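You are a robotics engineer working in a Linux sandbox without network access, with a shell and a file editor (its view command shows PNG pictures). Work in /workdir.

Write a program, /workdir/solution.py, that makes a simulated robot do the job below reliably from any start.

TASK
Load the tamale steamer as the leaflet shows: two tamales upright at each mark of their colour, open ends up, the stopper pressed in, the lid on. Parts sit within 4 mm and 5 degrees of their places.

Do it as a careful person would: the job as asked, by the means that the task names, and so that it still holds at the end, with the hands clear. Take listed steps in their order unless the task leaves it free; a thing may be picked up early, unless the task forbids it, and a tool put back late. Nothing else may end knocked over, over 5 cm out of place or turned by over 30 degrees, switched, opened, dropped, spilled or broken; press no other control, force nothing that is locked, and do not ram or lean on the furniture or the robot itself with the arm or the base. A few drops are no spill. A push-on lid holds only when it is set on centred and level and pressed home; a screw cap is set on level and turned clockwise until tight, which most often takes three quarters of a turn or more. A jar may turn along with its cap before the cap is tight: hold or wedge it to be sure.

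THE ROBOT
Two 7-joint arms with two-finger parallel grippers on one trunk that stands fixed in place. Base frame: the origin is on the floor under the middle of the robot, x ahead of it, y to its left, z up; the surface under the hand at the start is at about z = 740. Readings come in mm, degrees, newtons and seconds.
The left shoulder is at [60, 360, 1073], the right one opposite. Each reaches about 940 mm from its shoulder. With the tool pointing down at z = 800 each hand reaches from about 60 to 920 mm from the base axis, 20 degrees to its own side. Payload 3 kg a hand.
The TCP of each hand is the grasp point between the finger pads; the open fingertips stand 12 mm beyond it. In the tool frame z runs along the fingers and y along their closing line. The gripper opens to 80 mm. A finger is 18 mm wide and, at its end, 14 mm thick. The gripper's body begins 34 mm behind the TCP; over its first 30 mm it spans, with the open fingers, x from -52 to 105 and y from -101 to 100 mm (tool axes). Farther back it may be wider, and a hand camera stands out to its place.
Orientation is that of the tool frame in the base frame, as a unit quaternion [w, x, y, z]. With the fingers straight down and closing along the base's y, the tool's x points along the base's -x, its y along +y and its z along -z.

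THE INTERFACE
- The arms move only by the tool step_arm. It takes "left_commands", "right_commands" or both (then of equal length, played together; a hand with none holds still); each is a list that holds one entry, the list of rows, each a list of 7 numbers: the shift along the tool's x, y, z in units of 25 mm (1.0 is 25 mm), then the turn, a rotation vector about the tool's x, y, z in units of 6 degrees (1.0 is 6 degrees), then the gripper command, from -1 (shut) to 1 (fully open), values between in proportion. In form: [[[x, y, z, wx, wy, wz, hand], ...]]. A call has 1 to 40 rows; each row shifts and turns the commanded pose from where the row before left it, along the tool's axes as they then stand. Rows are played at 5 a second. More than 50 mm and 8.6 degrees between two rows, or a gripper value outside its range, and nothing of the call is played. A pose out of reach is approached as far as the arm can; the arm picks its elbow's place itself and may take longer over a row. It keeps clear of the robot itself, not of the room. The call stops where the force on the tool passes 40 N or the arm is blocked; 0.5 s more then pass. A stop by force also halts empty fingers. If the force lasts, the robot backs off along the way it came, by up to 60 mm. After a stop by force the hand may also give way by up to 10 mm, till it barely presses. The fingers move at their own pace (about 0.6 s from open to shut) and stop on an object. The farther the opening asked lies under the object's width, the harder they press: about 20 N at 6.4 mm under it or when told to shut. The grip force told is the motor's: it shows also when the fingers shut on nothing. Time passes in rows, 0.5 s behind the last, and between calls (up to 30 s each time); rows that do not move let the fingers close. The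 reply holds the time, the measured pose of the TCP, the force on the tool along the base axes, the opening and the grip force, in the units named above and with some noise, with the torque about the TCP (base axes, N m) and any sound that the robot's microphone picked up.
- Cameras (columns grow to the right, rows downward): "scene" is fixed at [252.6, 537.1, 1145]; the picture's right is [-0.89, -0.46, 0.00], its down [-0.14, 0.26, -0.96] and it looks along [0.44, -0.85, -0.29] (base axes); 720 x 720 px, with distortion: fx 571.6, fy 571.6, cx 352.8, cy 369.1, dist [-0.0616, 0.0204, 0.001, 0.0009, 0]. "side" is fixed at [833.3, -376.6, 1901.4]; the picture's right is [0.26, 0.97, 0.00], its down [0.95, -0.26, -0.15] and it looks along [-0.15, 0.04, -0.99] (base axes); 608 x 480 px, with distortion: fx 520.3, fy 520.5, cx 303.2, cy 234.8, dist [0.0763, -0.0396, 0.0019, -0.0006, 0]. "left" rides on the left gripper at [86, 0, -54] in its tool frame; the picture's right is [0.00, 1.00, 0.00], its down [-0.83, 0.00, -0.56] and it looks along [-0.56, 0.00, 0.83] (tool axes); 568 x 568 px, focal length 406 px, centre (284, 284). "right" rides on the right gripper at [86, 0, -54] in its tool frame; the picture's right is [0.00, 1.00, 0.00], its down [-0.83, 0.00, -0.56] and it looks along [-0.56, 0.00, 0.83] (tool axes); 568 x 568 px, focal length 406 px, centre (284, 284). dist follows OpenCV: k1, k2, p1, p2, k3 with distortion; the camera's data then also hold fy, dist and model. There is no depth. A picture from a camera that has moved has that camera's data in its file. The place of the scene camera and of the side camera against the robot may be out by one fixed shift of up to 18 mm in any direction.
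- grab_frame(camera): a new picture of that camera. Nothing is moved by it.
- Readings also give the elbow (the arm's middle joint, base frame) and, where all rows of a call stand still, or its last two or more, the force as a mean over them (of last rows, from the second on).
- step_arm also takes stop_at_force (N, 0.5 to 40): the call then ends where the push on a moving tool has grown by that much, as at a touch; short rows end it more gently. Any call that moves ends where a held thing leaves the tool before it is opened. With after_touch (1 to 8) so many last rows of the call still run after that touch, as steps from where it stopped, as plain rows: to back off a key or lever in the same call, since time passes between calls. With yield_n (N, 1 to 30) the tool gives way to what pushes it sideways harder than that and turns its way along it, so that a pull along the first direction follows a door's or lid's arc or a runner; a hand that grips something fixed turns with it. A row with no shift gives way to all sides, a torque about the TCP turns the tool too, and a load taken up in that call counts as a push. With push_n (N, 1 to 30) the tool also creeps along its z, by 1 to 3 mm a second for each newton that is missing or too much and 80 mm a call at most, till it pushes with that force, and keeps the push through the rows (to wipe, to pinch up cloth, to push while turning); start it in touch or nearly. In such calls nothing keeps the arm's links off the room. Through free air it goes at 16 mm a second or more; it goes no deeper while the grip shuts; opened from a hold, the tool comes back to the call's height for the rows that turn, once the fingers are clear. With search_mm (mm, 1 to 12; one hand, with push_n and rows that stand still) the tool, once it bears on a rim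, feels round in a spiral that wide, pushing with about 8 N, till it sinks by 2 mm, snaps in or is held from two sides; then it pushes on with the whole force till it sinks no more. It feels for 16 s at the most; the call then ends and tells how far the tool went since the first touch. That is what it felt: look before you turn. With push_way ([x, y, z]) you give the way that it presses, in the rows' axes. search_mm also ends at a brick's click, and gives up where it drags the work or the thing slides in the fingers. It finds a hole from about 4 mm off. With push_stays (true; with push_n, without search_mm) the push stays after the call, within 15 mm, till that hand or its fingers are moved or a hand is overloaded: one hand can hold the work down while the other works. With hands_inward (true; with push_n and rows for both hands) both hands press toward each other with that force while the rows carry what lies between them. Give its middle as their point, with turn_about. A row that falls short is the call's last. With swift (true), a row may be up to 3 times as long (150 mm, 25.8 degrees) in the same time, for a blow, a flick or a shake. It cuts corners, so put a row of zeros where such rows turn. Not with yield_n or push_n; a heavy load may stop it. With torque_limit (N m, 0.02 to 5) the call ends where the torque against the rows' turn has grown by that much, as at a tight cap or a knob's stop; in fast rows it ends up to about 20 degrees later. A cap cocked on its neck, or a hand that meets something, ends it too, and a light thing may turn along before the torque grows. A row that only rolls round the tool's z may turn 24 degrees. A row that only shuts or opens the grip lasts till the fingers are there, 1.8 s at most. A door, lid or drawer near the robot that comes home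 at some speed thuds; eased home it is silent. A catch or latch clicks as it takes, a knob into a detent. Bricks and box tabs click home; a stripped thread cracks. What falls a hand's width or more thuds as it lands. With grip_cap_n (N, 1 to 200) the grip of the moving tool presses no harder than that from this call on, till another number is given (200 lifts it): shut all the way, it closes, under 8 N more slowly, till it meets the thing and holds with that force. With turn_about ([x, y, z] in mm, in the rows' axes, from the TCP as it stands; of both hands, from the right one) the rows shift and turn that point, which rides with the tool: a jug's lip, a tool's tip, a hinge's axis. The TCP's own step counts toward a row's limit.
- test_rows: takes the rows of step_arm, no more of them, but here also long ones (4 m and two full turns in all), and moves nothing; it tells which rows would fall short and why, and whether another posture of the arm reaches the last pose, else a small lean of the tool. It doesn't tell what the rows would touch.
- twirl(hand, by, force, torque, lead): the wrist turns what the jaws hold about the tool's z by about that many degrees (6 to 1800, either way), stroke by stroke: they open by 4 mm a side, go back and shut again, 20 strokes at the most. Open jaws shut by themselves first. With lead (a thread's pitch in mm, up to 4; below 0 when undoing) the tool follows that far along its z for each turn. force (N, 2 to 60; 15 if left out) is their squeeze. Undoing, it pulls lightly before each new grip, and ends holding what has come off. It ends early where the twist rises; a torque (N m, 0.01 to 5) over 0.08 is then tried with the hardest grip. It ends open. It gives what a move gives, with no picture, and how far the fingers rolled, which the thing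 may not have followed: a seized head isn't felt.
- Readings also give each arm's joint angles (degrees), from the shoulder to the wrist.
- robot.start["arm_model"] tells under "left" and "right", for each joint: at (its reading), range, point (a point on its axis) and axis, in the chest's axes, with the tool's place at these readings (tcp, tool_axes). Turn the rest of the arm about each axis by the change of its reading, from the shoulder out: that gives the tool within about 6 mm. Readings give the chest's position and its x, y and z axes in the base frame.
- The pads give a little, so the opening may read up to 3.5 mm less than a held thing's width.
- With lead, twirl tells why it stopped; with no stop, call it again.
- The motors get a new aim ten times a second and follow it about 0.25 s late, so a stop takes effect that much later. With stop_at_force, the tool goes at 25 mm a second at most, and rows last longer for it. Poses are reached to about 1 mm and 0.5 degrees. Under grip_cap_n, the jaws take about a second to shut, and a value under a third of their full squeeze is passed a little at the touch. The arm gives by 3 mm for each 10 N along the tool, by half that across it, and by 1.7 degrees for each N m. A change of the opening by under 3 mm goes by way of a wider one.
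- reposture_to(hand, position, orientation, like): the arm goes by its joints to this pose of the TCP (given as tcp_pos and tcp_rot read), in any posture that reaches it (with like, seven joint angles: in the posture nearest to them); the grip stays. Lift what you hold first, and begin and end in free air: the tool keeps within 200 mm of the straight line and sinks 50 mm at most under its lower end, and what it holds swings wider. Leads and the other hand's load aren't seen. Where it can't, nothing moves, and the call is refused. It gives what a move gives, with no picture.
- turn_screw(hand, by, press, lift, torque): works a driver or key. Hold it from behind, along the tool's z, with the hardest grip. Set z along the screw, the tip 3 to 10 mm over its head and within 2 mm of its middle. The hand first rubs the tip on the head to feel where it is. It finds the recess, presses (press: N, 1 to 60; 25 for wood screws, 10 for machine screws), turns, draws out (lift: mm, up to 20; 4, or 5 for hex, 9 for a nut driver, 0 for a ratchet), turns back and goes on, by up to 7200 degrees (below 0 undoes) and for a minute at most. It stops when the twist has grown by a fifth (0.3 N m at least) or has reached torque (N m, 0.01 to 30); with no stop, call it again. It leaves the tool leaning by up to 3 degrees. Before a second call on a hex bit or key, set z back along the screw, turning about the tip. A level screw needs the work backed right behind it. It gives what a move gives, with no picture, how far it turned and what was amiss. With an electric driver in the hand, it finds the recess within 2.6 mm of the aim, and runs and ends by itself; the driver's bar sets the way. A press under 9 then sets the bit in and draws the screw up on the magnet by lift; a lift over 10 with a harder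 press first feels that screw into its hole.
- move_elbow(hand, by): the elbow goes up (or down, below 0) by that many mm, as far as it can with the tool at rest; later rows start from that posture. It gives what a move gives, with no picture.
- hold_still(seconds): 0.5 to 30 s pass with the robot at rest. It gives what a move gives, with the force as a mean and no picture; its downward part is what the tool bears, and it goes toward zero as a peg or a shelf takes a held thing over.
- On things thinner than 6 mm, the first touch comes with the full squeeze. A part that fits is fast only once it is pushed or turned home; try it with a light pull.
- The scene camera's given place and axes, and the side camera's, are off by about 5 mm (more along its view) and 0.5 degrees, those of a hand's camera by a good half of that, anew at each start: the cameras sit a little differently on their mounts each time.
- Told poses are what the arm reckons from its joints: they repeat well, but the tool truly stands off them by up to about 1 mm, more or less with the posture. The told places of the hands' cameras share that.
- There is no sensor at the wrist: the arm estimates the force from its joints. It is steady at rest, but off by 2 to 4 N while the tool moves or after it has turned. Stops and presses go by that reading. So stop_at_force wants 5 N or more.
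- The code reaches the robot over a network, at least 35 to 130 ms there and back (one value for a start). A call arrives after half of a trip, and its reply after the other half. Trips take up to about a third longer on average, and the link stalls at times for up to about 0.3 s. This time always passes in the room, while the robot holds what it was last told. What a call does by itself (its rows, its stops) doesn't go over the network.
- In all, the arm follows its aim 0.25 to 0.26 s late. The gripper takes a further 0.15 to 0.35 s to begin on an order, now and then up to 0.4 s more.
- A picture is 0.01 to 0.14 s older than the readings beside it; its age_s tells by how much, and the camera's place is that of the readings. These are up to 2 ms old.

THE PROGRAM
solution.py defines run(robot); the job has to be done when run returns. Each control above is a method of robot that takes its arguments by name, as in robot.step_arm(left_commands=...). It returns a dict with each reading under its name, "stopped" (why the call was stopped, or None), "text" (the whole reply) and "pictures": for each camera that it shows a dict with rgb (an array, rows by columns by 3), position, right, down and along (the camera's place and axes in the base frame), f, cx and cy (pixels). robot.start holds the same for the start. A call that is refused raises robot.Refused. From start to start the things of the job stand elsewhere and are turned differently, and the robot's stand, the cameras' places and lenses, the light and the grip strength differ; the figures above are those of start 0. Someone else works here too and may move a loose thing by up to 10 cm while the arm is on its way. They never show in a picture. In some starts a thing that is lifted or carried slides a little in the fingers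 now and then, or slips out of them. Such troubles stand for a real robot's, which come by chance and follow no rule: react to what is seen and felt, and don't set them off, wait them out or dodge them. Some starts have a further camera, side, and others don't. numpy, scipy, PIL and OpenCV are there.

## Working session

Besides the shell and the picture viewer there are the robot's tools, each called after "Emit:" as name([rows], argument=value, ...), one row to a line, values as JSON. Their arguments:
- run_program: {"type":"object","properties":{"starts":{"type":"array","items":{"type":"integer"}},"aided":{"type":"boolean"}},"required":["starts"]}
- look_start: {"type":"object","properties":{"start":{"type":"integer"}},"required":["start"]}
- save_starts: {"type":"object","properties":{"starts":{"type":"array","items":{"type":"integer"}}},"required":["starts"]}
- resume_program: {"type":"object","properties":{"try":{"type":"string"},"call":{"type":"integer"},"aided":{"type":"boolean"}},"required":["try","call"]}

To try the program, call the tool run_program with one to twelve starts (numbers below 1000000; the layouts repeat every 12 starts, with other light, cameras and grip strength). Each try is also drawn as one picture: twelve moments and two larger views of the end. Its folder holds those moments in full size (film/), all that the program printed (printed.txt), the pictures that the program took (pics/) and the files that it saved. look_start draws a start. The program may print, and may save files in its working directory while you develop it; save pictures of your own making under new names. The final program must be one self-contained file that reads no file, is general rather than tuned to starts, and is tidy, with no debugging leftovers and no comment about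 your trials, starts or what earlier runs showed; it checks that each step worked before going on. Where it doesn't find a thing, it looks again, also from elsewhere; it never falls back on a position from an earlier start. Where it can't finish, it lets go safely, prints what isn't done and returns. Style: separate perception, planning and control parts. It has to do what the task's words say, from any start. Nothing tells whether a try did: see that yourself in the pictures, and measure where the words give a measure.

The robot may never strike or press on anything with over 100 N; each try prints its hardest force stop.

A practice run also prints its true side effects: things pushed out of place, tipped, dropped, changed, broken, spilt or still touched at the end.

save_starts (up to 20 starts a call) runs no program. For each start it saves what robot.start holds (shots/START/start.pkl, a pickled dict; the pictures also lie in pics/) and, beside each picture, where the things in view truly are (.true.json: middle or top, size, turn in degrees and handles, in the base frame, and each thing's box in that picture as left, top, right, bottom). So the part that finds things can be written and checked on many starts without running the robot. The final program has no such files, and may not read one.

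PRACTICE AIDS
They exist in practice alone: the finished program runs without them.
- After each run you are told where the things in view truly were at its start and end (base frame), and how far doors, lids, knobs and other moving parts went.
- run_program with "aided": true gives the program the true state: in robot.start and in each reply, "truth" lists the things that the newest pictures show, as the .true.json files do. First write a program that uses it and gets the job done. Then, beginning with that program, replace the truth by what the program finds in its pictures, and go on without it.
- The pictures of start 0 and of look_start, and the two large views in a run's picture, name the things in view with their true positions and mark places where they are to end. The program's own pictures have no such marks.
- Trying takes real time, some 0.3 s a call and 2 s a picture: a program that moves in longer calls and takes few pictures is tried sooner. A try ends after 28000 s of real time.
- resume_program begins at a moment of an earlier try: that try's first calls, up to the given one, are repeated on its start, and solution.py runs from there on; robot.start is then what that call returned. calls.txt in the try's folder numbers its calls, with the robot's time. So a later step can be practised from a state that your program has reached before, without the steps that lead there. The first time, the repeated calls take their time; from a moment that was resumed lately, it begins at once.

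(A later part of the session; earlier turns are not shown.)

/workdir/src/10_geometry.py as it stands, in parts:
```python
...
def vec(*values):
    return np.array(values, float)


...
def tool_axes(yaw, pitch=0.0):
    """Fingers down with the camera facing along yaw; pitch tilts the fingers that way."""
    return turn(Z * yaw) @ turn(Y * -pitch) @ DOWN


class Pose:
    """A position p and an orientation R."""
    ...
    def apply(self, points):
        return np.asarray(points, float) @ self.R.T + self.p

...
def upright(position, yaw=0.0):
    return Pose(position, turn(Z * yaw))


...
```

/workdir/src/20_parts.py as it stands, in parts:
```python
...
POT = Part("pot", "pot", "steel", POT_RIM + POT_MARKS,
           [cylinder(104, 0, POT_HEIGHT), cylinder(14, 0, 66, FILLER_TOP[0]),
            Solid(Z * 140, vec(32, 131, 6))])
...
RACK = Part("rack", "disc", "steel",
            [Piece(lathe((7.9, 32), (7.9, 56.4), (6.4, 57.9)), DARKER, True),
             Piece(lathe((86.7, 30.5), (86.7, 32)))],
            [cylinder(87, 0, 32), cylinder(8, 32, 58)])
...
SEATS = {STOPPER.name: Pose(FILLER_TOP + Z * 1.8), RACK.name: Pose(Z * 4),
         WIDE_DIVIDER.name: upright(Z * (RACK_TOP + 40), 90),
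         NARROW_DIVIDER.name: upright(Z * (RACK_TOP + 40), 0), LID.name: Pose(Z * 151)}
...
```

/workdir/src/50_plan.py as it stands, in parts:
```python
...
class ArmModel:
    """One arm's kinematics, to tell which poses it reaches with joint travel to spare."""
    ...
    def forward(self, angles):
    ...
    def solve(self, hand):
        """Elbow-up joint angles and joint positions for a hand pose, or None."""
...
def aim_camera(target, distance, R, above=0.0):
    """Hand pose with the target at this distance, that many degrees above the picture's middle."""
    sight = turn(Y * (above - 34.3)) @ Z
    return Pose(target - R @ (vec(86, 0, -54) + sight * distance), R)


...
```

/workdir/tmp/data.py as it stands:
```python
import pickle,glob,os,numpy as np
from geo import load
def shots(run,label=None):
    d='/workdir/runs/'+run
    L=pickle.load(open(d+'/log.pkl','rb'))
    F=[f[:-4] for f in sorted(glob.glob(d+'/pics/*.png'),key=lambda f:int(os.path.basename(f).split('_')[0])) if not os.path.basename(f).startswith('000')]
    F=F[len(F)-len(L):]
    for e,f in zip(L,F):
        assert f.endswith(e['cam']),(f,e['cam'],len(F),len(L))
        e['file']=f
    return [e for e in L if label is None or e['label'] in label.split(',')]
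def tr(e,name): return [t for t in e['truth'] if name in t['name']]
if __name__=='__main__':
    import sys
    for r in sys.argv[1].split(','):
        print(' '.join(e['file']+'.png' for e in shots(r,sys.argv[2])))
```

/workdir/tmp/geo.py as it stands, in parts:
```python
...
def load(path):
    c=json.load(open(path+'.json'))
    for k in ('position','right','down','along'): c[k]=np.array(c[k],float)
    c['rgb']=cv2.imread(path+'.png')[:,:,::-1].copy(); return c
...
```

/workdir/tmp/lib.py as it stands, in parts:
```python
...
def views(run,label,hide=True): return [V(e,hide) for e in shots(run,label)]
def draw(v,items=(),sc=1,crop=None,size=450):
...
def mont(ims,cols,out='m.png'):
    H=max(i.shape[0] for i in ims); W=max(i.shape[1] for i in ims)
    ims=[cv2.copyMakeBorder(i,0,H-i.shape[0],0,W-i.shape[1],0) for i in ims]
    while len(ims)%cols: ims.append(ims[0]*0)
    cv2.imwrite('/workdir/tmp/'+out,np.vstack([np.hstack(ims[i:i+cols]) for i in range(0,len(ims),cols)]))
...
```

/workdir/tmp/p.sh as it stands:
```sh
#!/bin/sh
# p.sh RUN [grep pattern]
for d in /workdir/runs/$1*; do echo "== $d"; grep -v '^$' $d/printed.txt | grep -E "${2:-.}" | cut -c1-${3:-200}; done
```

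Emit:
run_program(starts=[0,14,21], aided=true)

```text
start 0: the program ran to its end; ended at 545 s after 304 calls; force stops 0; side effects: none; picture: runs/012_start0/film.png
truly, at the start (base frame, mm): steaming rack middle [652.0, -23.0, 769.0], turned -86.0 degrees; wide divider middle [744.0, 98.0, 788.0], turned 2.0 degrees; narrow divider middle [742.0, 146.0, 788.0], turned 2.0 degrees; banana leaf tamale middle [611.0, -501.0, 760.0], turned -107.0 degrees; banana leaf tamale middle [711.0, -613.0, 760.0], turned -111.0 degrees; corn husk tamale middle [589.0, -568.0, 760.0], turned -108.0 degrees; corn husk tamale middle [543.0, -700.0, 760.0], turned -110.0 degrees; banana leaf tamale middle [566.0, -632.0, 760.0], turned -107.0 degrees; banana leaf tamale middle [666.0, -743.0, 760.0], turned -111.0 degrees; corn husk tamale middle [734.0, -545.0, 760.0], turned -108.0 degrees; corn husk tamale middle [688.0, -677.0, 760.0], turned -110.0 degrees; steamer lid middle [897.0, -59.0, 766.0], turned -92.0 degrees; filler stopper middle [481.0, -144.0, 754.0], turned 4.0 degrees; cone strainer middle [160.0, -695.0, 765.0], turned -180.0 degrees
truly, at the end (base frame, mm): steaming rack middle [765.0, -290.0, 773.0], turned -77.0 degrees; wide divider middle [539.0, -35.0, 741.0], turned -59.0 degrees; narrow divider middle [483.0, -60.0, 743.0], turned -89.0 degrees; banana leaf tamale middle [611.0, -501.0, 760.0], turned -107.0 degrees; banana leaf tamale middle [711.0, -613.0, 760.0], turned -111.0 degrees; corn husk tamale middle [589.0, -568.0, 760.0], turned -108.0 degrees; corn husk tamale middle [543.0, -700.0, 760.0], turned -110.0 degrees; banana leaf tamale middle [566.0, -632.0, 760.0], turned -107.0 degrees; banana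 leaf tamale middle [666.0, -743.0, 760.0], turned -111.0 degrees; corn husk tamale middle [734.0, -545.0, 760.0], turned -108.0 degrees; corn husk tamale middle [688.0, -677.0, 760.0], turned -110.0 degrees; steamer lid middle [897.0, -59.0, 766.0], turned -92.0 degrees; filler stopper middle [639.0, -290.0, 793.0], turned -76.0 degrees; divider holder middle [743.0, 122.0, 751.0], turned 2.0 degrees; crank nut middle [545.0, 330.0, 748.0], turned -90.0 degrees; corn hopper middle [650.0, 320.0, 767.0], turned -90.0 degrees

start 14: the program ran to its end; ended at 219 s after 107 calls; force stops 0; side effects: none; picture: runs/012_start14/film.png
truly, at the start (base frame, mm): steaming rack middle [459.0, -214.0, 769.0], turned 179.0 degrees; wide divider middle [617.0, 116.0, 788.0], turned -36.0 degrees; narrow divider middle [645.0, 155.0, 788.0], turned -36.0 degrees; banana leaf tamale middle [539.0, -436.0, 760.0], turned -92.0 degrees; banana leaf tamale middle [663.0, -518.0, 760.0], turned -96.0 degrees; corn husk tamale middle [534.0, -506.0, 760.0], turned -93.0 degrees; corn husk tamale middle [524.0, -645.0, 760.0], turned -95.0 degrees; banana leaf tamale middle [529.0, -574.0, 760.0], turned -92.0 degrees; banana leaf tamale middle [653.0, -656.0, 760.0], turned -96.0 degrees; corn husk tamale middle [669.0, -446.0, 760.0], turned -93.0 degrees; corn husk tamale middle [659.0, -586.0, 760.0], turned -95.0 degrees; steamer lid middle [852.0, -1.0, 766.0], turned -89.0 degrees; filler stopper middle [551.0, -51.0, 754.0], turned 46.0 degrees; divider holder middle [631.0, 136.0, 751.0], turned -36.0 degrees
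truly, at the end (base frame, mm): steaming rack middle [766.0, -239.0, 773.0], turned -171.0 degrees; wide divider middle [462.0, -79.0, 741.0], turned -62.0 degrees; narrow divider middle [645.0, 155.0, 788.0], turned -35.0 degrees; banana leaf tamale middle [539.0, -436.0, 760.0], turned -92.0 degrees; banana leaf tamale middle [663.0, -518.0, 760.0], turned -96.0 degrees; corn husk tamale middle [534.0, -506.0, 760.0], turned -93.0 degrees; corn husk tamale middle [524.0, -645.0, 760.0], turned -95.0 degrees; banana leaf tamale middle [529.0, -574.0, 760.0], turned -92.0 degrees; banana leaf tamale middle [653.0, -656.0, 760.0], turned -96.0 degrees; corn husk tamale middle [669.0, -446.0, 760.0], turned -93.0 degrees; corn husk tamale middle [659.0, -586.0, 760.0], turned -95.0 degrees; steamer lid middle [852.0, -1.0, 766.0], turned -89.0 degrees; filler stopper middle [640.0, -239.0, 792.0], turned 26.0 degrees; crank nut middle [545.0, 380.0, 748.0], turned -90.0 degrees; mill crank middle [547.0, 493.0, 777.0], turned -87.0 degrees; corn hopper middle [650.0, 370.0, 767.0], turned -90.0 degrees

start 21: the program ran to its end; ended at 338 s after 193 calls; force stops 0; side effects: none; picture: runs/012_start21/film.png
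truly, at the start (base frame, mm): steaming rack middle [396.0, -89.0, 769.0], turned -1.0 degrees; wide divider middle [818.0, 134.0, 788.0], turned 9.0 degrees; narrow divider middle [811.0, 181.0, 788.0], turned 9.0 degrees; banana leaf tamale middle [613.0, -451.0, 760.0], turned -102.0 degrees; banana leaf tamale middle [721.0, -552.0, 760.0], turned -106.0 degrees; corn husk tamale middle [596.0, -518.0, 760.0], turned -103.0 degrees; corn husk tamale middle [562.0, -654.0, 760.0], turned -105.0 degrees; banana leaf tamale middle [580.0, -584.0, 760.0], turned -102.0 degrees; banana leaf tamale middle [688.0, -686.0, 760.0], turned -106.0 degrees; corn husk tamale middle [739.0, -483.0, 760.0], turned -103.0 degrees; corn husk tamale middle [705.0, -618.0, 760.0], turned -105.0 degrees; steamer lid middle [875.0, -20.0, 766.0], turned -90.0 degrees; filler stopper middle [589.0, -360.0, 754.0], turned 59.0 degrees; steamer pot middle [747.0, -240.0, 820.0], turned -90.0 degrees; tamale tray middle [650.0, -568.0, 746.0], turned -104.0 degrees
truly, at the end (base frame, mm): steaming rack middle [765.0, -239.0, 773.0], turned 11.0 degrees; wide divider middle [537.0, -36.0, 741.0], turned -58.0 degrees; narrow divider middle [810.0, 181.0, 788.0], turned 9.0 degrees; banana leaf tamale middle [613.0, -451.0, 760.0], turned -102.0 degrees; banana leaf tamale middle [721.0, -552.0, 760.0], turned -106.0 degrees; corn husk tamale middle [596.0, -518.0, 760.0], turned -103.0 degrees; corn husk tamale middle [562.0, -654.0, 760.0], turned -105.0 degrees; banana leaf tamale middle [580.0, -584.0, 760.0], turned -102.0 degrees; banana leaf tamale middle [688.0, -686.0, 760.0], turned -106.0 degrees; corn husk tamale middle [739.0, -483.0, 760.0], turned -103.0 degrees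; corn husk tamale middle [705.0, -618.0, 760.0], turned -105.0 degrees; steamer lid middle [875.0, -20.0, 766.0], turned -90.0 degrees; filler stopper middle [638.0, -241.0, 792.0], turned 113.0 degrees; crank nut middle [545.0, 380.0, 748.0], turned -90.0 degrees; divider holder middle [814.0, 158.0, 751.0], turned 9.0 degrees; steamer pot middle [745.0, -240.0, 820.0], turned -90.0 degrees
```

```bash
cd /workdir; tmp/p.sh 012
```

```text
== /workdir/runs/012_start0
  [0 0] STEP finding the pot and the parts
  [13 26] pot [ 765.4 -289.6  741.2] 0.0 [ 2.   3.7 -1.5  0.2  0.2  0.5] dict_values([[135, 315], [45, 225]]) ['wide divider', 'narrow divider', 'holder']
  [13 26] STEP stopper
  [15 29] locate stoppe [ 481.1 -144.   753.3] yaw -1 tilt 0.0 err [ 0.1 -0.  -0.7] (4.0 0) score 1.00
  [26 46] grip stoppe [ 629.9 -290.4  820.2] yaw -81 tilt 0.3 err [-0.1  0.6  1.2] (-76.0 0) [ 5.4 -0.   7.2] sup 0.94
accept stopper [-1.5  0.1  0.9] 2.2762809361130065 0.7027027027027027 1.0
  [35 58] STEP rack
  [37 61] locate rack [652.7 -22.2 769.8] yaw 1 tilt 0.0 err [0.7 0.8 0.8] (-86.0 0) score 1.00
  [47 78] grip rack [ 766.4 -289.2  951.3] yaw 11 tilt 0.1 err [0.4 0.8 0.3] (-76.0 0) [ 0.3 -0.2 57. ] sup 0.96
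  [58 99] pot [ 765.3 -288.9  741.2] 0.0
accept rack [-0.2  0.1  7.1] 0.484299420874447 0.8667451179695124 1.0
  [58 99] STEP wide divider
  [60 108] !! reposture_to right [420.1, -400.3, 1100.0] [ -6. -35.  -0. 148.  -0.  67.  -6.] []
  [64 116] locate wide d [743.9  97.4 788.9] yaw 2 tilt 0.0 err [-0.1 -0.6  0.9] (2.0 0) score 0.99
  [72 132] !! step_arm right [454.7, -85.7, 1029.2] [ 10. -14.  26. 142.   5.  41.  15.] ['right hand out of reach, approached as far as the arm can: row 10 (row 10: the arm would meet the other arm; 
wide divider: the right hand fell 66 mm short of its aim
  [112 199] locate wide d [743.2 103.7 788.2] yaw 2 tilt 0.0 ERR [204.2 138.7  47.2] (-59.0 90) score 0.58
wide divider: the wide divider can't be made out in the hand
  [125 221] !! step_arm left [493.9, 37.1, 897.2] [-29.  24.  60. 139. -20.  16. -31.] ['left hand out of reach, approached as far as the arm can: row 3 (row 3: the arm would meet the other arm; shor'
clearing the left hand: the left hand fell 73 mm short of its aim
wide divider: the wide divider can't be made out
  [204 366] !! reposture_to left [419.7, 379.6, 1100.3] [ -3. -35.   0. 148.   0.  68.  -3.] []
wide divider: the wide divider can't be made out
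  [236 423] locate wide d [744.2 103.  788.5] yaw 2 tilt 0.0 ERR [205.2 138.   47.5] (-59.0 90) score 0.56
  [244 438] grip wide d [520.9   0.4 867.4] yaw -89 tilt 1.3 ERR [-18.1  35.4 126.4] (-59.0 90) [-55.5   1.5  51.2] sup 0.46
  [253 454] grip wide d [ 762.6 -285.1  966.2] yaw -87 tilt 8.8 ERR [ 223.6 -250.1  225.2] (-59.0 90) [-20.1   2.7  34.1] sup 0.39
  [264 480] !! reposture_to left [420.4, 379.7, 1100.7] [ -3. -35.   0. 148.   0.  67.  -3.] []
  [266 482] pot [ 765.2 -289.   741.2] -0.0
accept wide divider [-0.4  0.8  1.2] 8.537736462515939e-07 0.3936439942609631 1.0
  [266 482] STEP narrow divider
  [269 489] locate narrow [742.6 144.8 788.6] yaw 2 tilt 0.0 err [ 0.6 -1.2  0.6] (2.0 0) score 1.00
  [278 507] grip narrow [519.8   0.3 869.6] yaw -90 tilt 0.4 err [0.8 0.3 0.6] (-90.0 0) [-35.6   0.4  65.6] sup 0.97
  [285 518] !! step_arm left [518.6, 80.2, 899.1] [ -22.   44.   45.  104. -163.  -33.   88.] ['left hand out of reach, approached as far as the arm can: row 1 (row 1: joint 5, 6 at its end (1 is at t
narrow divider: the left hand fell 124 mm short of its aim
  [286 519] !! step_arm left [517.7, 79.8, 908.8] [ -23.   43.   46.  105. -162.  -33.   87.] ['left hand out of reach, approached as far as the arm can: row 2 (row 2: joint 5, 6 at its end (1 is at t
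clearing the left hand: the left hand fell 40 mm short of its aim
  [294 535] !! step_arm left [480.1, 21.4, 929.8] [  84.   30.  -62.  120. -115.  -33.  119.] ['left hand out of reach, approached as far as the arm can: row 8 (row 8: joint 6, 7 at its end (1 is at t
narrow divider: the left hand fell 129 mm short of its aim
  [295 536] !! step_arm left [479.7, 23.0, 937.7] [  86.   29.  -63.  120. -116.  -32.  119.] ['left hand out of reach, approached as far as the arm can: row 2 (row 2: joint 6, 7 at its end (1 is at t
clearing the left hand: the left hand fell 42 mm short of its aim
  [296 537] !! step_arm left [478.5, 22.6, 936.6] [  86.   30.  -64.  120. -116.  -32.  120.] ['left hand out of reach, approached as far as the arm can: row 1 (row 1: joint 6, 7 at its end (1 is at t
narrow divider: the left hand fell 127 mm short of its aim
  [297 538] !! step_arm left [477.9, 23.4, 945.1] [  88.   29.  -66.  121. -115.  -33.  119.] ['left hand out of reach, approached as far as the arm can: row 2 (row 2: joint 6, 7 at its end (1 is at t
clearing the left hand: the left hand fell 42 mm short of its aim
  [298 539] !! step_arm left [476.8, 23.0, 944.3] [  89.   29.  -66.  121. -115.  -32.  120.] ['left hand out of reach, approached as far as the arm can: row 1 (row 1: joint 6, 7 at its end (1 is at t
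narrow divider: the left hand fell 125 mm short of its aim
  [299 540] !! step_arm left [477.1, 24.1, 953.0] [  90.   29.  -68.  121. -115.  -33.  120.] ['left hand out of reach, approached as far as the arm can: row 2 (row 2: joint 6, 7 at its end (1 is at t
clearing the left hand: the left hand fell 41 mm short of its aim
  [300 541] !! step_arm left [475.7, 24.1, 951.8] [  92.   29.  -70.  122. -113.  -33.  119.] ['left hand out of reach, approached as far as the arm can: row 1 (row 1: joint 6, 7 at its end (1 is at t
narrow divider: the left hand fell 124 mm short of its aim
  [301 542] !! step_arm left [475.8, 25.4, 960.9] [  93.   28.  -71.  123. -114.  -33.  119.] ['left hand out of reach, approached as far as the arm can: row 2 (row 2: joint 6, 7 at its end (1 is at t
clearing the left hand: the left hand fell 41 mm short of its aim
  [302 543] !! step_arm left [474.2, 24.4, 959.0] [  94.   28.  -72.  123. -114.  -33.  120.] ['left hand out of reach, approached as far as the arm can: row 1 (row 1: joint 6, 7 at its end (1 is at t
narrow divider: the left hand fell 123 mm short of its aim
  [303 544] !! step_arm left [473.9, 25.5, 967.2] [  96.   27.  -74.  124. -114.  -32.  119.] ['left hand out of reach, approached as far as the arm can: row 2 (row 2: joint 6, 7 at its end (1 is at t
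clearing the left hand: the left hand fell 42 mm short of its aim
  [304 545] !! step_arm left [473.6, 26.8, 976.1] [  97.   26.  -75.  124. -114.  -33.  119.] ['left hand out of reach, approached as far as the arm can: row 2 (row 2: joint 6, 7 at its end (1 is at t
clearing the left hand: the left hand fell 41 mm short of its aim
Not done: narrow divider, banana leaf tamale 1, banana leaf tamale 2, banana leaf tamale 3, banana leaf tamale 4, corn husk tamale 1, corn husk tamale 2, corn husk tamale 3, corn husk tamale 4, lid
== /workdir/runs/012_start14
  [0 0] STEP finding the pot and the parts
  [13 26] pot [ 764.8 -239.8  739.4] 0.1 [ 0.3  2.5  0.6 -0.1  0.  -0. ] dict_values([[135, 315], [45, 225]]) ['wide divider', 'narrow divider', 'holder']
  [13 26] STEP stopper
  [15 29] locate stoppe [551.1 -51.4 752.6] yaw 1 tilt 0.0 err [ 0.1 -0.4 -1.4] (46.0 0) score 1.00
  [22 40] grip stoppe [ 631.  -239.9  818.4] yaw -19 tilt 0.4 err [ 0.   0.1 -0.6] (26.0 0) [ 5.6 -0.   7.5] sup 0.91
  [28 49] !! step_arm right [640.0, -239.3, 801.5] [ 29.  37. -14. 134.   8. -24.  12.] ['heard: snap']
accept stopper [-0.2  0.7  0.9] 0.5955064121839848 0.6558963311004585 1.0
  [31 52] STEP rack
  [33 55] locate rack [ 458.7 -214.   768.7] yaw -0 tilt 0.0 err [-0.3  0.  -0.3] (179.0 0) score 1.00
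  [41 70] grip rack [ 766.  -238.9  951.2] yaw 10 tilt 0.1 err [-0.   1.1 -0.8] (-171.0 0) [-0.1  0.  56.1] sup 0.76
  [53 92] pot [ 765.4 -238.9  739.4] -0.3
accept rack [-0.1 -1.   5.5] 1.8041170475933028 0.9501915708812261 1.0
  [53 92] STEP wide divider
  [58 103] locate wide d [617.6 114.8 785.3] yaw -35 tilt 0.0 err [ 0.6 -1.2 -2.7] (-36.0 0) score 0.95
  [66 120] !! step_arm right [457.5, -46.5, 1021.4] [-13. -13.  52. 139.  10.  39.  13.] ['right hand out of reach, approached as far as the arm can: row 11 (row 11: the arm would meet the other arm; 
wide divider: the right hand fell 26 mm short of its aim
  [97 175] !! step_arm left [463.0, -309.9, 1000.1] [-73. -63. 107.  83.  73.  55. -28.] ['left hand out of reach, approached as far as the arm can: row 19 (row 19: the arm would meet the other arm; s
wide divider: the left hand fell 123 mm short of its aim
  [99 182] !! reposture_to left [420.1, 380.2, 1100.0] [ -3. -35.   0. 148.  -0.  68.  -3.] []
  [100 187] !! step_arm left [447.8, -305.4, 1003.9] [ 36.  36.  30.  90. -35.  36.  30.] ['left hand out of reach, approached as far as the arm can: row 19 (row 19: the arm would meet the other arm; 
wide divider: the left hand fell 135 mm short of its aim
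  [102 196] !! step_arm left [445.2, -305.7, 1003.0] [ 35.  36.  30.  90. -34.  37.  30.] ['left hand out of reach, approached as far as the arm can: row 19 (row 19: the arm would meet the other arm; 
wide divider: the left hand fell 135 mm short of its aim
  [104 205] !! step_arm left [447.1, -305.6, 1002.9] [ 34.  37.  32.  90. -36.  37.  32.] ['left hand out of reach, approached as far as the arm can: row 19 (row 19: the arm would meet the other arm; 
wide divider: the left hand fell 135 mm short of its aim
  [106 214] !! step_arm left [445.6, -306.1, 1003.8] [ 32.  37.  35.  90. -38.  38.  33.] ['left hand out of reach, approached as far as the arm can: row 19 (row 19: the arm would meet the other arm; 
wide divider: the left hand fell 134 mm short of its aim
Not done: wide divider, narrow divider, banana leaf tamale 1, banana leaf tamale 2, banana leaf tamale 3, banana leaf tamale 4, corn husk tamale 1, corn husk tamale 2, corn husk tamale 3, corn husk ta
== /workdir/runs/012_start21
  [0 0] STEP finding the pot and the parts
  [13 25] pot [ 764.8 -240.4  740. ] 0.0 [ 0.8  2.3 -7.2  0.1 -0.1  0.1] dict_values([[135, 315], [45, 225]]) ['wide divider', 'narrow divider', 'holder']
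  [13 25] STEP stopper
  [15 28] locate stoppe [ 588.1 -360.9  753.2] yaw 1 tilt 0.0 err [-0.9 -0.9 -0.8] (59.0 0) score 1.00
  [30 53] locate stoppe [499.4 100.5 752.6] yaw 76 tilt 0.3 err [ 0.4 -0.5 -1.4] (134.0 0) score 1.00
  [40 69] grip stoppe [ 630.1 -240.   819.9] yaw 57 tilt 5.2 err [-0.9 -1.   0.9] (114.0 0) [ 5.8 -0.1  6.5] sup 1.00
  [43 75] !! step_arm right [640.8, -240.4, 801.3] [ 34.  36. -26. 131. -30. -15.  47.] ['heard: snap']
accept stopper [ 0.2 -0.4  0.5] 1.0609047798260849 0.6562937829831543 1.0
  [46 78] STEP rack
  [48 80] locate rack [395.6 -89.2 768.6] yaw -1 tilt 0.0 err [-0.4 -0.2 -0.4] (-1.0 0) score 1.00
  [55 92] !! step_arm right [616.3, -180.6, 980.4] [  7.  12.  11. 117.  -3.  52. -31.] ['heard: thud', 'stopped in row 12 (right hand): the held thing left the tool; the commanded pose is now the mea
rack: the rack slipped out of the right hand
  [62 102] locate rack [ 480.5 -127.2  768.7] yaw -1 tilt 0.0 err [ 0.5 -0.2 -0.3] (2.0 0) score 1.00
  [74 120] grip rack [ 765.2 -239.4  951.5] yaw 10 tilt 0.3 err [ 0.2 -0.4 -0.5] (12.0 0) [-0.1 -0.1 56.4] sup 0.86
  [83 138] pot [ 763.1 -240.7  740.2] 0.2
accept rack [-0.4 -0.4  7.4] 2.2245472252659897 0.98046875 1.0
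  [83 138] STEP wide divider
  [88 149] locate wide d [818.1 133.8 788.8] yaw 9 tilt 0.0 err [ 0.1 -0.2  0.8] (9.0 0) score 0.79
  [95 164] !! step_arm right [454.5, -80.0, 1029.6] [ 10. -14.  26. 142.   4.  41.  16.] ['right hand out of reach, approached as far as the arm can: row 10 (row 10: the arm would meet the other arm; 
wide divider: the right hand fell 61 mm short of its aim
wide divider: the wide divider can't be made out
  [163 290] locate wide d [814.9 125.6 788.1] yaw 10 tilt 0.0 ERR [277.9 161.6  47.1] (-58.0 90) score 0.56
  [172 307] grip wide d [520.3  -2.1 866.4] yaw -90 tilt 1.2 ERR [-16.7  33.9 125.4] (-58.0 90) [-36.1   1.2  68. ] sup 0.52
  [178 316] !! step_arm left [518.6, 68.7, 895.4] [ -20.   45.   45.  103. -163.  -33.   89.] ['left hand out of reach, approached as far as the arm can: row 1 (row 1: joint 5, 6 at its end (1 is at t
wide divider: the left hand fell 135 mm short of its aim
  [179 317] !! step_arm left [517.4, 67.9, 906.6] [ -20.   43.   45.  104. -162.  -33.   89.] ['left hand out of reach, approached as far as the arm can: row 2 (row 2: joint 5, 6 at its end (1 is at t
clearing the left hand: the left hand fell 39 mm short of its aim
  [187 332] !! step_arm left [476.4, 27.0, 927.4] [  17.   25.   14.  107. -159.  -33.  118.] ['left hand out of reach, approached as far as the arm can: row 4 (row 4: joint 6, 7 at its end (1 is at t
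wide divider: the left hand fell 88 mm short of its aim
  [188 333] !! step_arm left [475.1, 27.8, 935.5] [  18.   24.   13.  108. -159.  -33.  118.] ['left hand out of reach, approached as far as the arm can: row 2 (row 2: joint 6, 7 at its end (1 is at t
clearing the left hand: the left hand fell 42 mm short of its aim
  [189 334] !! step_arm left [472.4, 25.1, 935.4] [  20.   23.   12.  108. -159.  -33.  120.] ['left hand out of reach, approached as far as the arm can: row 1 (row 1: joint 6, 7 at its end (1 is at t
wide divider: the left hand fell 82 mm short of its aim
  [190 335] !! step_arm left [471.0, 26.0, 943.5] [  20.   22.   11.  109. -159.  -33.  120.] ['left hand out of reach, approached as far as the arm can: row 2 (row 2: joint 6, 7 at its end (1 is at t
clearing the left hand: the left hand fell 42 mm short of its aim
  [191 336] !! step_arm left [469.4, 24.7, 943.2] [  22.   22.   10.  109. -158.  -33.  120.] ['left hand out of reach, approached as far as the arm can: row 1 (row 1: joint 6, 7 at its end (1 is at t
wide divider: the left hand fell 78 mm short of its aim
  [192 337] !! step_arm left [468.5, 25.7, 951.3] [  22.   20.    9.  110. -158.  -33.  120.] ['left hand out of reach, approached as far as the arm can: row 2 (row 2: joint 6, 7 at its end (1 is at t
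clearing the left hand: the left hand fell 42 mm short of its aim
  [193 338] !! step_arm left [466.9, 26.0, 960.1] [  23.   19.    9.  110. -157.  -33.  119.] ['left hand out of reach, approached as far as the arm can: row 2 (row 2: joint 6, 7 at its end (1 is at t
clearing the left hand: the left hand fell 41 mm short of its aim
Not done: wide divider, narrow divider, banana leaf tamale 1, banana leaf tamale 2, banana leaf tamale 3, banana leaf tamale 4, corn husk tamale 1, corn husk tamale 2, corn husk tamale 3, corn husk ta
```

```bash
cd /workdir/tmp && cat > t2.py <<'E'
from lib import *
st=pickle.load(open('../shots/1/start.pkl','rb'))
print(st['arm_model']['left']['range'],st['arm_model']['right']['range'])
for run in ('012_start21','012_start14','008_start21','008_start14','007_start0'):
  k=0
  for e in shots(run):
    if ('wide' in str(e.get('step')) or e['label'].startswith('wide')) and k<5:
        k+=1;r=e['read']; print(run,e['label'],e['cam'],np.round(r['left_joint angles']),np.round(r['right_joint angles']))
for e in shots('008_start21'):
    if e['label'].startswith('tam') and k<28: k+=1; print(e['label'],np.round(e['read']['right_joint angles']))
E
python3 t2.py; grep -c . ../runs/008_start21/printed.txt; grep -E 'DEV|LOST|!!' ../runs/008_start21/printed.txt ../runs/008_start16/printed.txt  ../runs/007_start0/printed.txt| cut -c1-200
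```

```text
[[-164.0, 164.0], [-99.0, 99.0], [-164.0, 164.0], [6.0, 174.0], [-164.0, 164.0], [-33.0, 179.0], [-209.0, 119.0]] [[-164.0, 164.0], [-99.0, 99.0], [-164.0, 164.0], [6.0, 174.0], [-164.0, 164.0], [-33.0, 179.0], [-209.0, 119.0]]
012_start21 fit_divider left [ 32.   4. -26. 117.   2.  59. -64.] [ -6. -34.  -0. 147.  -0.  68.  -6.]
012_start21 locate left [ 35.  54. -31.  55.  25.  77.  54.] [ -6. -34.  -0. 147.  -0.  68.  -6.]
012_start21 locate left [  5.  15.  41. 119. -13.  50.  29.] [ -5. -35.  -1. 148.  -1.  67.  -6.]
012_start21 search left [ -2.  15.  34. 104.  -9.  64.  25.] [ -5. -35.  -1. 148.  -1.  67.  -6.]
012_start21 search left [ -5. -30.  25. 141.  13.  67.  12.] [ -5. -35.  -1. 148.  -1.  67.  -6.]
012_start14 fit_divider left [ 41.   5. -35. 117.   3.  60. -65.] [-23. -36.  14. 147.   9.  68. -14.]
012_start14 locate left [ 57.  13. -33. 119.  10.  50.  18.] [-23. -36.  14. 147.   9.  68. -14.]
012_start14 locate left [-67. -39. 104. 116.  45.  62. -10.] [-23. -36.  15. 148.   9.  68. -15.]
012_start14 search left [-87. -39. 100. 102.  40.  74.  -6.] [-23. -36.  15. 148.   9.  68. -15.]
012_start14 search left [-43. -50.  54. 139.  39.  79. -10.] [-23. -36.  15. 148.   9.  68. -15.]
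008_start21 wide_rack left [ 20.  29. -11.  97.  16.  48. -49.] [ -3. -34.  -3. 147.  -2.  67.  -4.]
008_start21 wide_rack left [ 46.  47. -31.  76.  15.  58.  60.] [ -3. -34.  -3. 147.  -2.  67.  -4.]
008_start21 wide_pre left [ 56.  45. -39. 109.   1.   2.  42.] [ -3. -34.  -3. 147.  -2.  67.  -4.]
008_start21 wide_hand right [-57.  62.  76. 136. -52.  25. -37.] [ 17.  -6.  22. 137.   1.  39.   8.]
008_start21 wide_own right [-82.  68.  86. 142. -46.  40. -52.] [  8.  -1.  15. 127.   0.  53.  23.]
008_start14 wide_rack left [ 37.  -1. -20. 140.   9.  34. -40.] [  1. -35.  -6. 147.  -4.  67.  -3.]
008_start14 wide_rack left [ 43.   5. -15. 137.  -6.  29.  33.] [  1. -35.  -6. 147.  -4.  67.  -3.]
008_start14 wide_pre left [-14.  22.  31. 149. -11. -25. -14.] [  1. -35.  -6. 147.  -4.  67.  -3.]
008_start14 wide_hand right [-56.  56.  75. 137. -43.  20. -44.] [ 21.  -6.  18. 136.   1.  39.   9.]
008_start14 wide_own right [-82.  62.  86. 143. -38.  36. -57.] [ 12.  -1.  12. 127.   0.  53.  23.]
007_start0 wide_rack left [ 32.  19. -18. 113.  17.  42. -46.] [ -2. -35.  -4. 147.  -2.  67.  -4.]
007_start0 wide_rack left [ 60.  36. -36.  97.  15.  50.  57.] [ -2. -35.  -4. 147.  -2.  67.  -4.]
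007_start0 wide_pre left [ 65.  39. -41. 123.  -1.  -7.  41.] [ -2. -35.  -4. 147.  -2.  67.  -4.]
007_start0 wide_hand right [-58.  67.  77. 135. -58.  28. -35.] [ 18.  -6.  22. 136.   1.  39.   9.]
007_start0 wide_own right [-82.  72.  86. 141. -50.  42. -50.] [  9.  -1.  15. 128.   0.  53.  23.]
tam_tray [-12.  16. -12. 124.   5.  41. -26.]
47
../runs/008_start21/printed.txt:   !! 51.4 [ 638.4 -240.   802.8] ['heard: snap']
../runs/008_start21/printed.txt:   !! 259.2 [461.4 -52.5 809.1] ['right hand out of reach, approached as far as the arm can: row 22 (row 22: the arm would meet the other arm; short by 3.0 mm and 1.0 d
../runs/008_start21/printed.txt:   !! 268.4 [456.1 -31.4 889.3] ['stopped in row 3 (right hand): the force on the tool passed its limit at 40 N (the readings are from after the stop) (hand on the othe
../runs/008_start21/printed.txt:LOST tamale stopped in row 3 (right hand): the force on the tool passed its limit at 40 N (the readings are from after the stop) (hand on the other arm); the commanded 
../runs/008_start16/printed.txt:wide_hand [520.0, -3.0, 892.0] -90.0 0 ('DEV', [0.0, -3.0, 2.0])
../runs/008_start16/printed.txt:   !! 269.3 [460.4 -47.  809.7] ['right hand out of reach, approached as far as the arm can: row 23 (row 23: the arm would meet the other arm; short by 28.0 mm and 4.0 
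../runs/008_start16/printed.txt:tam_lying [460.0, -47.0, 756.0] -49.0 90 ('DEV', [0.0, -27.0, 0.0])
../runs/008_start16/printed.txt:   !! 280.2 [460.  -26.2 886.8] ['right hand out of reach, approached as far as the arm can: row 2 (row 2: the arm would meet the other arm; short by 15.0 mm and 6.0 de
../runs/008_start16/printed.txt:LOST tamale stopped in row 3 (left hand): the force on the tool passed its limit at 40 N (the readings are from after the stop) (hand on the other arm); the commanded p
../runs/008_start16/printed.txt:   !! 285.2 [ 544.4   15.3 1000.5] ['left hand out of reach, approached as far as the arm can: row 2 (row 2: the arm would meet the other arm; short by 10.0 mm and 0.0 
../runs/008_start16/printed.txt:   !! 287.2 [ 536.5   41.5 1009.5] ['stopped in row 3 (right hand): the force on the tool passed its limit at 40 N (the readings are from after the stop) (hand on the o
../runs/007_start0/printed.txt:   !! 58.2 [ 637.7 -289.7  803.1] ['heard: snap']
../runs/007_start0/printed.txt:tam_stand [497.0, -168.0, 792.0] 45.0 0 ('DEV', [-3.0, 2.0, 0.0])
../runs/007_start0/printed.txt:tam_stand [497.0, -168.0, 792.0] 45.0 0 ('DEV', [-3.0, 2.0, 0.0])
../runs/007_start0/printed.txt:tam_tray [593.0, -562.0, 760.0] -109.0 90 ('DEV', [4.0, 6.0, 0.0])
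../runs/007_start0/printed.txt:tam_tray [692.0, -672.0, 760.0] -111.0 90 ('DEV', [4.0, 5.0, 0.0])
../runs/007_start0/printed.txt:   !! 789.8 [ 499.8 -170.   820.8] ['stopped in row 19 (right hand): the held thing left the tool; the commanded pose is now the measured one']
../runs/007_start0/printed.txt:LOST tamale stopped in row 19 (right hand): the held thing left the tool; the commanded pose is now the measured one
../runs/007_start0/printed.txt:tam_tray [739.0, -541.0, 760.0] -109.0 90 ('DEV', [5.0, 4.0, 0.0])
../runs/007_start0/printed.txt:   !! 828.5 [ 502.9 -166.2  783.9] ['stops so far: 1, the hardest at 43 N', 'stopped in row 22 (right hand): the force on the tool passed its limit at 43 N (the readings
../runs/007_start0/printed.txt:LOST tamale stopped in row 22 (right hand): the force on the tool passed its limit at 43 N (the readings are from after the stop); the commanded pose is now the measured
../runs/007_start0/printed.txt:   !! 832.3 [ 420.   360.2 1100. ] ['stops so far: 1, the hardest at 43 N']
../runs/007_start0/printed.txt:   !! 833.5 [ 420.3  360.6 1020. ] ['stops so far: 1, the hardest at 43 N']
../runs/007_start0/printed.txt:   !! 834.3 [ 420.3  360.6 1020.2] ['stops so far: 1, the hardest at 43 N']
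../runs/007_start0/printed.txt:   !! 835.7 [ 419.7  360.8 1099.9] ['stops so far: 1, the hardest at 43 N']
../runs/007_start0/printed.txt:   !! 837.0 [ 503.2 -167.2  783.9] ['stops so far: 1, the hardest at 43 N']
../runs/007_start0/printed.txt:   !! 839.1 [ 502.7 -167.4 1019.3] ['stops so far: 1, the hardest at 43 N']
../runs/007_start0/printed.txt:   !! 839.9 [ 502.6 -167.7 1019.7] ['stops so far: 1, the hardest at 43 N']
../runs/007_start0/printed.txt:   !! 842.0 [ 419.6 -399.9 1099.7] ['stops so far: 1, the hardest at 43 N']
../runs/007_start0/printed.txt:   !! 843.1 [ 419.3 -400.4 1019.6] ['stops so far: 1, the hardest at 43 N']
../runs/007_start0/printed.txt:   !! 844.1 [ 419.4 -401.1 1098.9] ['stops so far: 1, the hardest at 43 N']
../runs/007_start0/printed.txt:   !! 845.0 [ 419.8  360.8 1099.5] ['stops so far: 1, the hardest at 43 N']
../runs/007_start0/printed.txt:   !! 848.0 [720.4  61.4 959.9] ['stops so far: 1, the hardest at 43 N']
../runs/007_start0/printed.txt:   !! 848.8 [720.3  61.6 958.9] ['stops so far: 1, the hardest at 43 N']
../runs/007_start0/printed.txt:   !! 851.1 [825.6 -45.9 789.7] ['stops so far: 1, the hardest at 43 N']
../runs/007_start0/printed.txt:   !! 854.4 [826.4 -45.9 771.9] ['stops so far: 1, the hardest at 43 N']
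../runs/007_start0/printed.txt:   !! 861.0 [732.7 -29.  771. ] ['stops so far: 1, the hardest at 43 N']
../runs/007_start0/printed.txt:   !! 862.2 [731.7 -28.3 824.9] ['stops so far: 1, the hardest at 43 N']
../runs/007_start0/printed.txt:   !! 863.8 [719.2  59.8 959.4] ['stops so far: 1, the hardest at 43 N']
../runs/007_start0/printed.txt:   !! 864.6 [719.4  59.7 959.6] ['stops so far: 1, the hardest at 43 N']
../runs/007_start0/printed.txt:lid_far [807.0, -43.0, 766.0] -91.0 0 ('DEV', [-90.0, 16.0, 0.0])
../runs/007_start0/printed.txt:   !! 866.9 [806.3 -43.3 811.2] ['stops so far: 1, the hardest at 43 N']
../runs/007_start0/printed.txt:   !! 868.6 [806.5 -43.7 786.9] ['stops so far: 1, the hardest at 43 N']
../runs/007_start0/printed.txt:   !! 870.3 [806.5 -43.7 786.7] ['stops so far: 1, the hardest at 43 N']
../runs/007_start0/printed.txt:   !! 872.1 [801.2 -40.4 830.8] ['stops so far: 1, the hardest at 43 N']
../runs/007_start0/printed.txt:   !! 875.5 [559.4 -20.1 796.8] ['stops so far: 1, the hardest at 43 N']
../runs/007_start0/printed.txt:   !! 876.8 [559.4 -20.  796.3] ['stops so far: 1, the hardest at 43 N']
../runs/007_start0/printed.txt:   !! 878.4 [559.3 -19.8 795.8] ['stops so far: 1, the hardest at 43 N']
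../runs/007_start0/printed.txt:   !! 879.9 [559.4 -20.3 935.7] ['stops so far: 1, the hardest at 43 N']
../runs/007_start0/printed.txt:   !! 883.1 [ 419.3  357.9 1100.9] ['stops so far: 1, the hardest at 43 N']
../runs/007_start0/printed.txt:   !! 888.6 [558.6 -20.4 935. ] ['stops so far: 1, the hardest at 43 N']
../runs/007_start0/printed.txt:   !! 889.5 [558.5 -20.7 935.3] ['stops so far: 1, the hardest at 43 N']
../runs/007_start0/printed.txt:lid_hover [561.0, -23.0, 775.0] -128.0 6 ('DEV', [1.0, -3.0, 9.0])
../runs/007_start0/printed.txt:   !! 890.8 [559.3 -23.6 818.7] ['stops so far: 1, the hardest at 43 N']
../runs/007_start0/printed.txt:   !! 892.7 [559.8 -23.5 794.3] ['stops so far: 1, the hardest at 43 N']
../runs/007_start0/printed.txt:   !! 893.7 [559.8 -23.6 794.3] ['stops so far: 1, the hardest at 43 N']
../runs/007_start0/printed.txt:   !! 894.7 [560.6 -23.3 794.5] ['stops so far: 1, the hardest at 43 N']
../runs/007_start0/printed.txt:   !! 895.7 [561.1 -23.  795.4] ['stops so far: 1, the hardest at 43 N']
../runs/007_start0/printed.txt:   !! 897.2 [561.3 -23.3 795.4] ['stops so far: 1, the hardest at 43 N']
../runs/007_start0/printed.txt:   !! 898.1 [561.3 -23.3 795.4] ['stops so far: 1, the hardest at 43 N']
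../runs/007_start0/printed.txt:   !! 900.4 [561.4 -22.7 995.7] ['stops so far: 1, the hardest at 43 N']
../runs/007_start0/printed.txt:   !! 902.4 [ 541.3 -149.2 1021. ] ['stops so far: 1, the hardest at 43 N']
../runs/007_start0/printed.txt:   !! 903.2 [ 541.4 -149.  1020.9] ['stops so far: 1, the hardest at 43 N']
../runs/007_start0/printed.txt:   !! 906.8 [538.8   6.8 969.5] ['stops so far: 1, the hardest at 43 N']
../runs/007_start0/printed.txt:   !! 907.6 [538.9   6.9 969.5] ['stops so far: 1, the hardest at 43 N']
../runs/007_start0/printed.txt:   !! 911.2 [ 767.4 -288.7  960.7] ['stops so far: 1, the hardest at 43 N']
../runs/007_start0/printed.txt:   !! 912.2 [ 766.1 -289.1  960.4] ['stops so far: 1, the hardest at 43 N']
../runs/007_start0/printed.txt:   !! 913.2 [ 765.6 -289.3  960.3] ['stops so far: 1, the hardest at 43 N']
../runs/007_start0/printed.txt:   !! 914.0 [ 765.6 -289.3  960.1] ['stops so far: 1, the hardest at 43 N']
../runs/007_start0/printed.txt:   !! 918.3 [ 765.  -288.7  938. ] ['stops so far: 1, the hardest at 43 N']
../runs/007_start0/printed.txt:   !! 919.7 [ 765.3 -289.1  938.2] ['stops so far: 1, the hardest at 43 N']
../runs/007_start0/printed.txt:   !! 922.0 [ 725.6 -289.9 1060.1] ['stops so far: 1, the hardest at 43 N']
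../runs/007_start0/printed.txt:   !! 922.8 [ 725.9 -290.3 1060. ] ['stops so far: 1, the hardest at 43 N']
../runs/007_start0/printed.txt:   !! 925.5 [ 420.  -399.7 1098.8] ['stops so far: 1, the hardest at 43 N']
../runs/007_start0/printed.txt:   !! 928.8 [ 419.7  360.  1100.2] ['stops so far: 1, the hardest at 43 N']
```

```bash
cd /workdir/tmp && cat > t1.py <<'E'
from lib import *
st=pickle.load(open('../shots/1/start.pkl','rb'))
L,Rm=ArmModel(st,'left'),ArmModel(st,'right')
def spine(m,a,lo=False):
    t,p,_=m.forward(np.array(a,float)); P=[p[1],p[3],p[5],p[6],t.apply(Z*-70)]
    return np.vstack([np.linspace(a,b,10) for a,b in zip(P,P[1:])]+[np.linspace(t.apply(vec(0,-70,-60)),t.apply(vec(0,70,-60)),8)])
from scipy.spatial.distance import cdist
def d(l,r):
    a,b=L.solve(l),Rm.solve(r)
    if not(a and b): return a and 1,b and 1
    return a[0].round(),b[0].round(),cdist(spine(L,a[0]),spine(Rm,b[0])).min().round()
m=upright(vec(520,0,890),-90)
print('old ok',d(m*Pose((-70,0,27),tool_axes(0,40)),m*Pose((0,0,37),tool_axes(180))))
print('old look ok',d(m*Pose((-70,0,27),tool_axes(0,40)),aim_camera(m.p,230,tool_axes(30,10))))
print('look bad',d(m*Pose((-70,0,27),tool_axes(0,40)),aim_camera(m.p,240,tool_axes(20,12),5)))
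for c,y in [((560,-20,885),-45),((570,-10,885),-55)]:
  for p in (27,33):
    m=upright(vec(*c),y); l=m*Pose((-78,0,26),tool_axes(0,p))
    print(c,y,p,d(l,m*Pose((16,0,37),tool_axes(180))),d(l,aim_camera(m.apply(X*25),280,tool_axes(y+108,20)))[1:])
E
python3 t1.py
cat > t2.py <<'E'
from lib import *
ims=[]
for run in ('012_start21','012_start14','012_start0'):
    v=views(run,'look_into_pot')[0]; s=v.th['pot']*SEATS['rack']; ims.append(draw(v,[(RACK.shape,s)],crop=1))
for run in ('012_start21','012_start14','012_start0'):
    v=views(run,'view_from_the_side')[0]; ims.append(draw(v,[(RACK.shape,v.th['rack']),(POT.shape,v.th['pot'])],crop=1))
mont(ims,3)
E
python3 t2.py
```

```text
old ok (array([  12.,   11.,   15.,  134.,   67.,   36., -120.]), array([ 38.,  17.,  -0., 119.,  -0.,  44., -52.]), np.float64(111.0))
old look ok (array([  12.,   11.,   15.,  134.,   67.,   36., -120.]), array([ 40.,  -5.,  -0., 137.,  -3.,  39.,  11.]), np.float64(145.0))
look bad (array([  12.,   11.,   15.,  134.,   67.,   36., -120.]), array([ 42.,  -7.,  -1., 135.,  -7.,  40.,  26.]), np.float64(128.0))
(560, -20, 885) -45 27 (array([ 21.,  11.,  18., 143.,  22.,  -0., -30.]), array([  33.,   21.,   -0.,  114.,   -0.,   45., -102.]), np.float64(122.0)) (array([ 21., -10.,   1., 142.,  23.,  35., -58.]), np.float64(187.0))
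(560, -20, 885) -45 33 (array([  2.,  15.,  37., 146.,  18., -11., -29.]), array([  33.,   21.,   -0.,  114.,   -0.,   45., -102.]), np.float64(128.0)) (array([ 21., -10.,   1., 142.,  23.,  35., -58.]), np.float64(192.0))
(570, -10, 885) -55 27 (array([ 16.,  12.,  21., 139.,  43.,   6., -62.]), array([ 33.,  22.,  -0., 111.,  -0.,  46., -92.]), np.float64(123.0)) (array([ 25., -11.,   1., 144.,  18.,  31., -41.]), np.float64(187.0))
(570, -10, 885) -55 33 (array([ -4.,  16.,  44., 137.,  65.,  -1., -85.]), array([ 33.,  22.,  -0., 111.,  -0.,  46., -92.]), np.float64(128.0)) (array([ 25., -11.,   1., 144.,  18.,  31., -41.]), np.float64(192.0))
```

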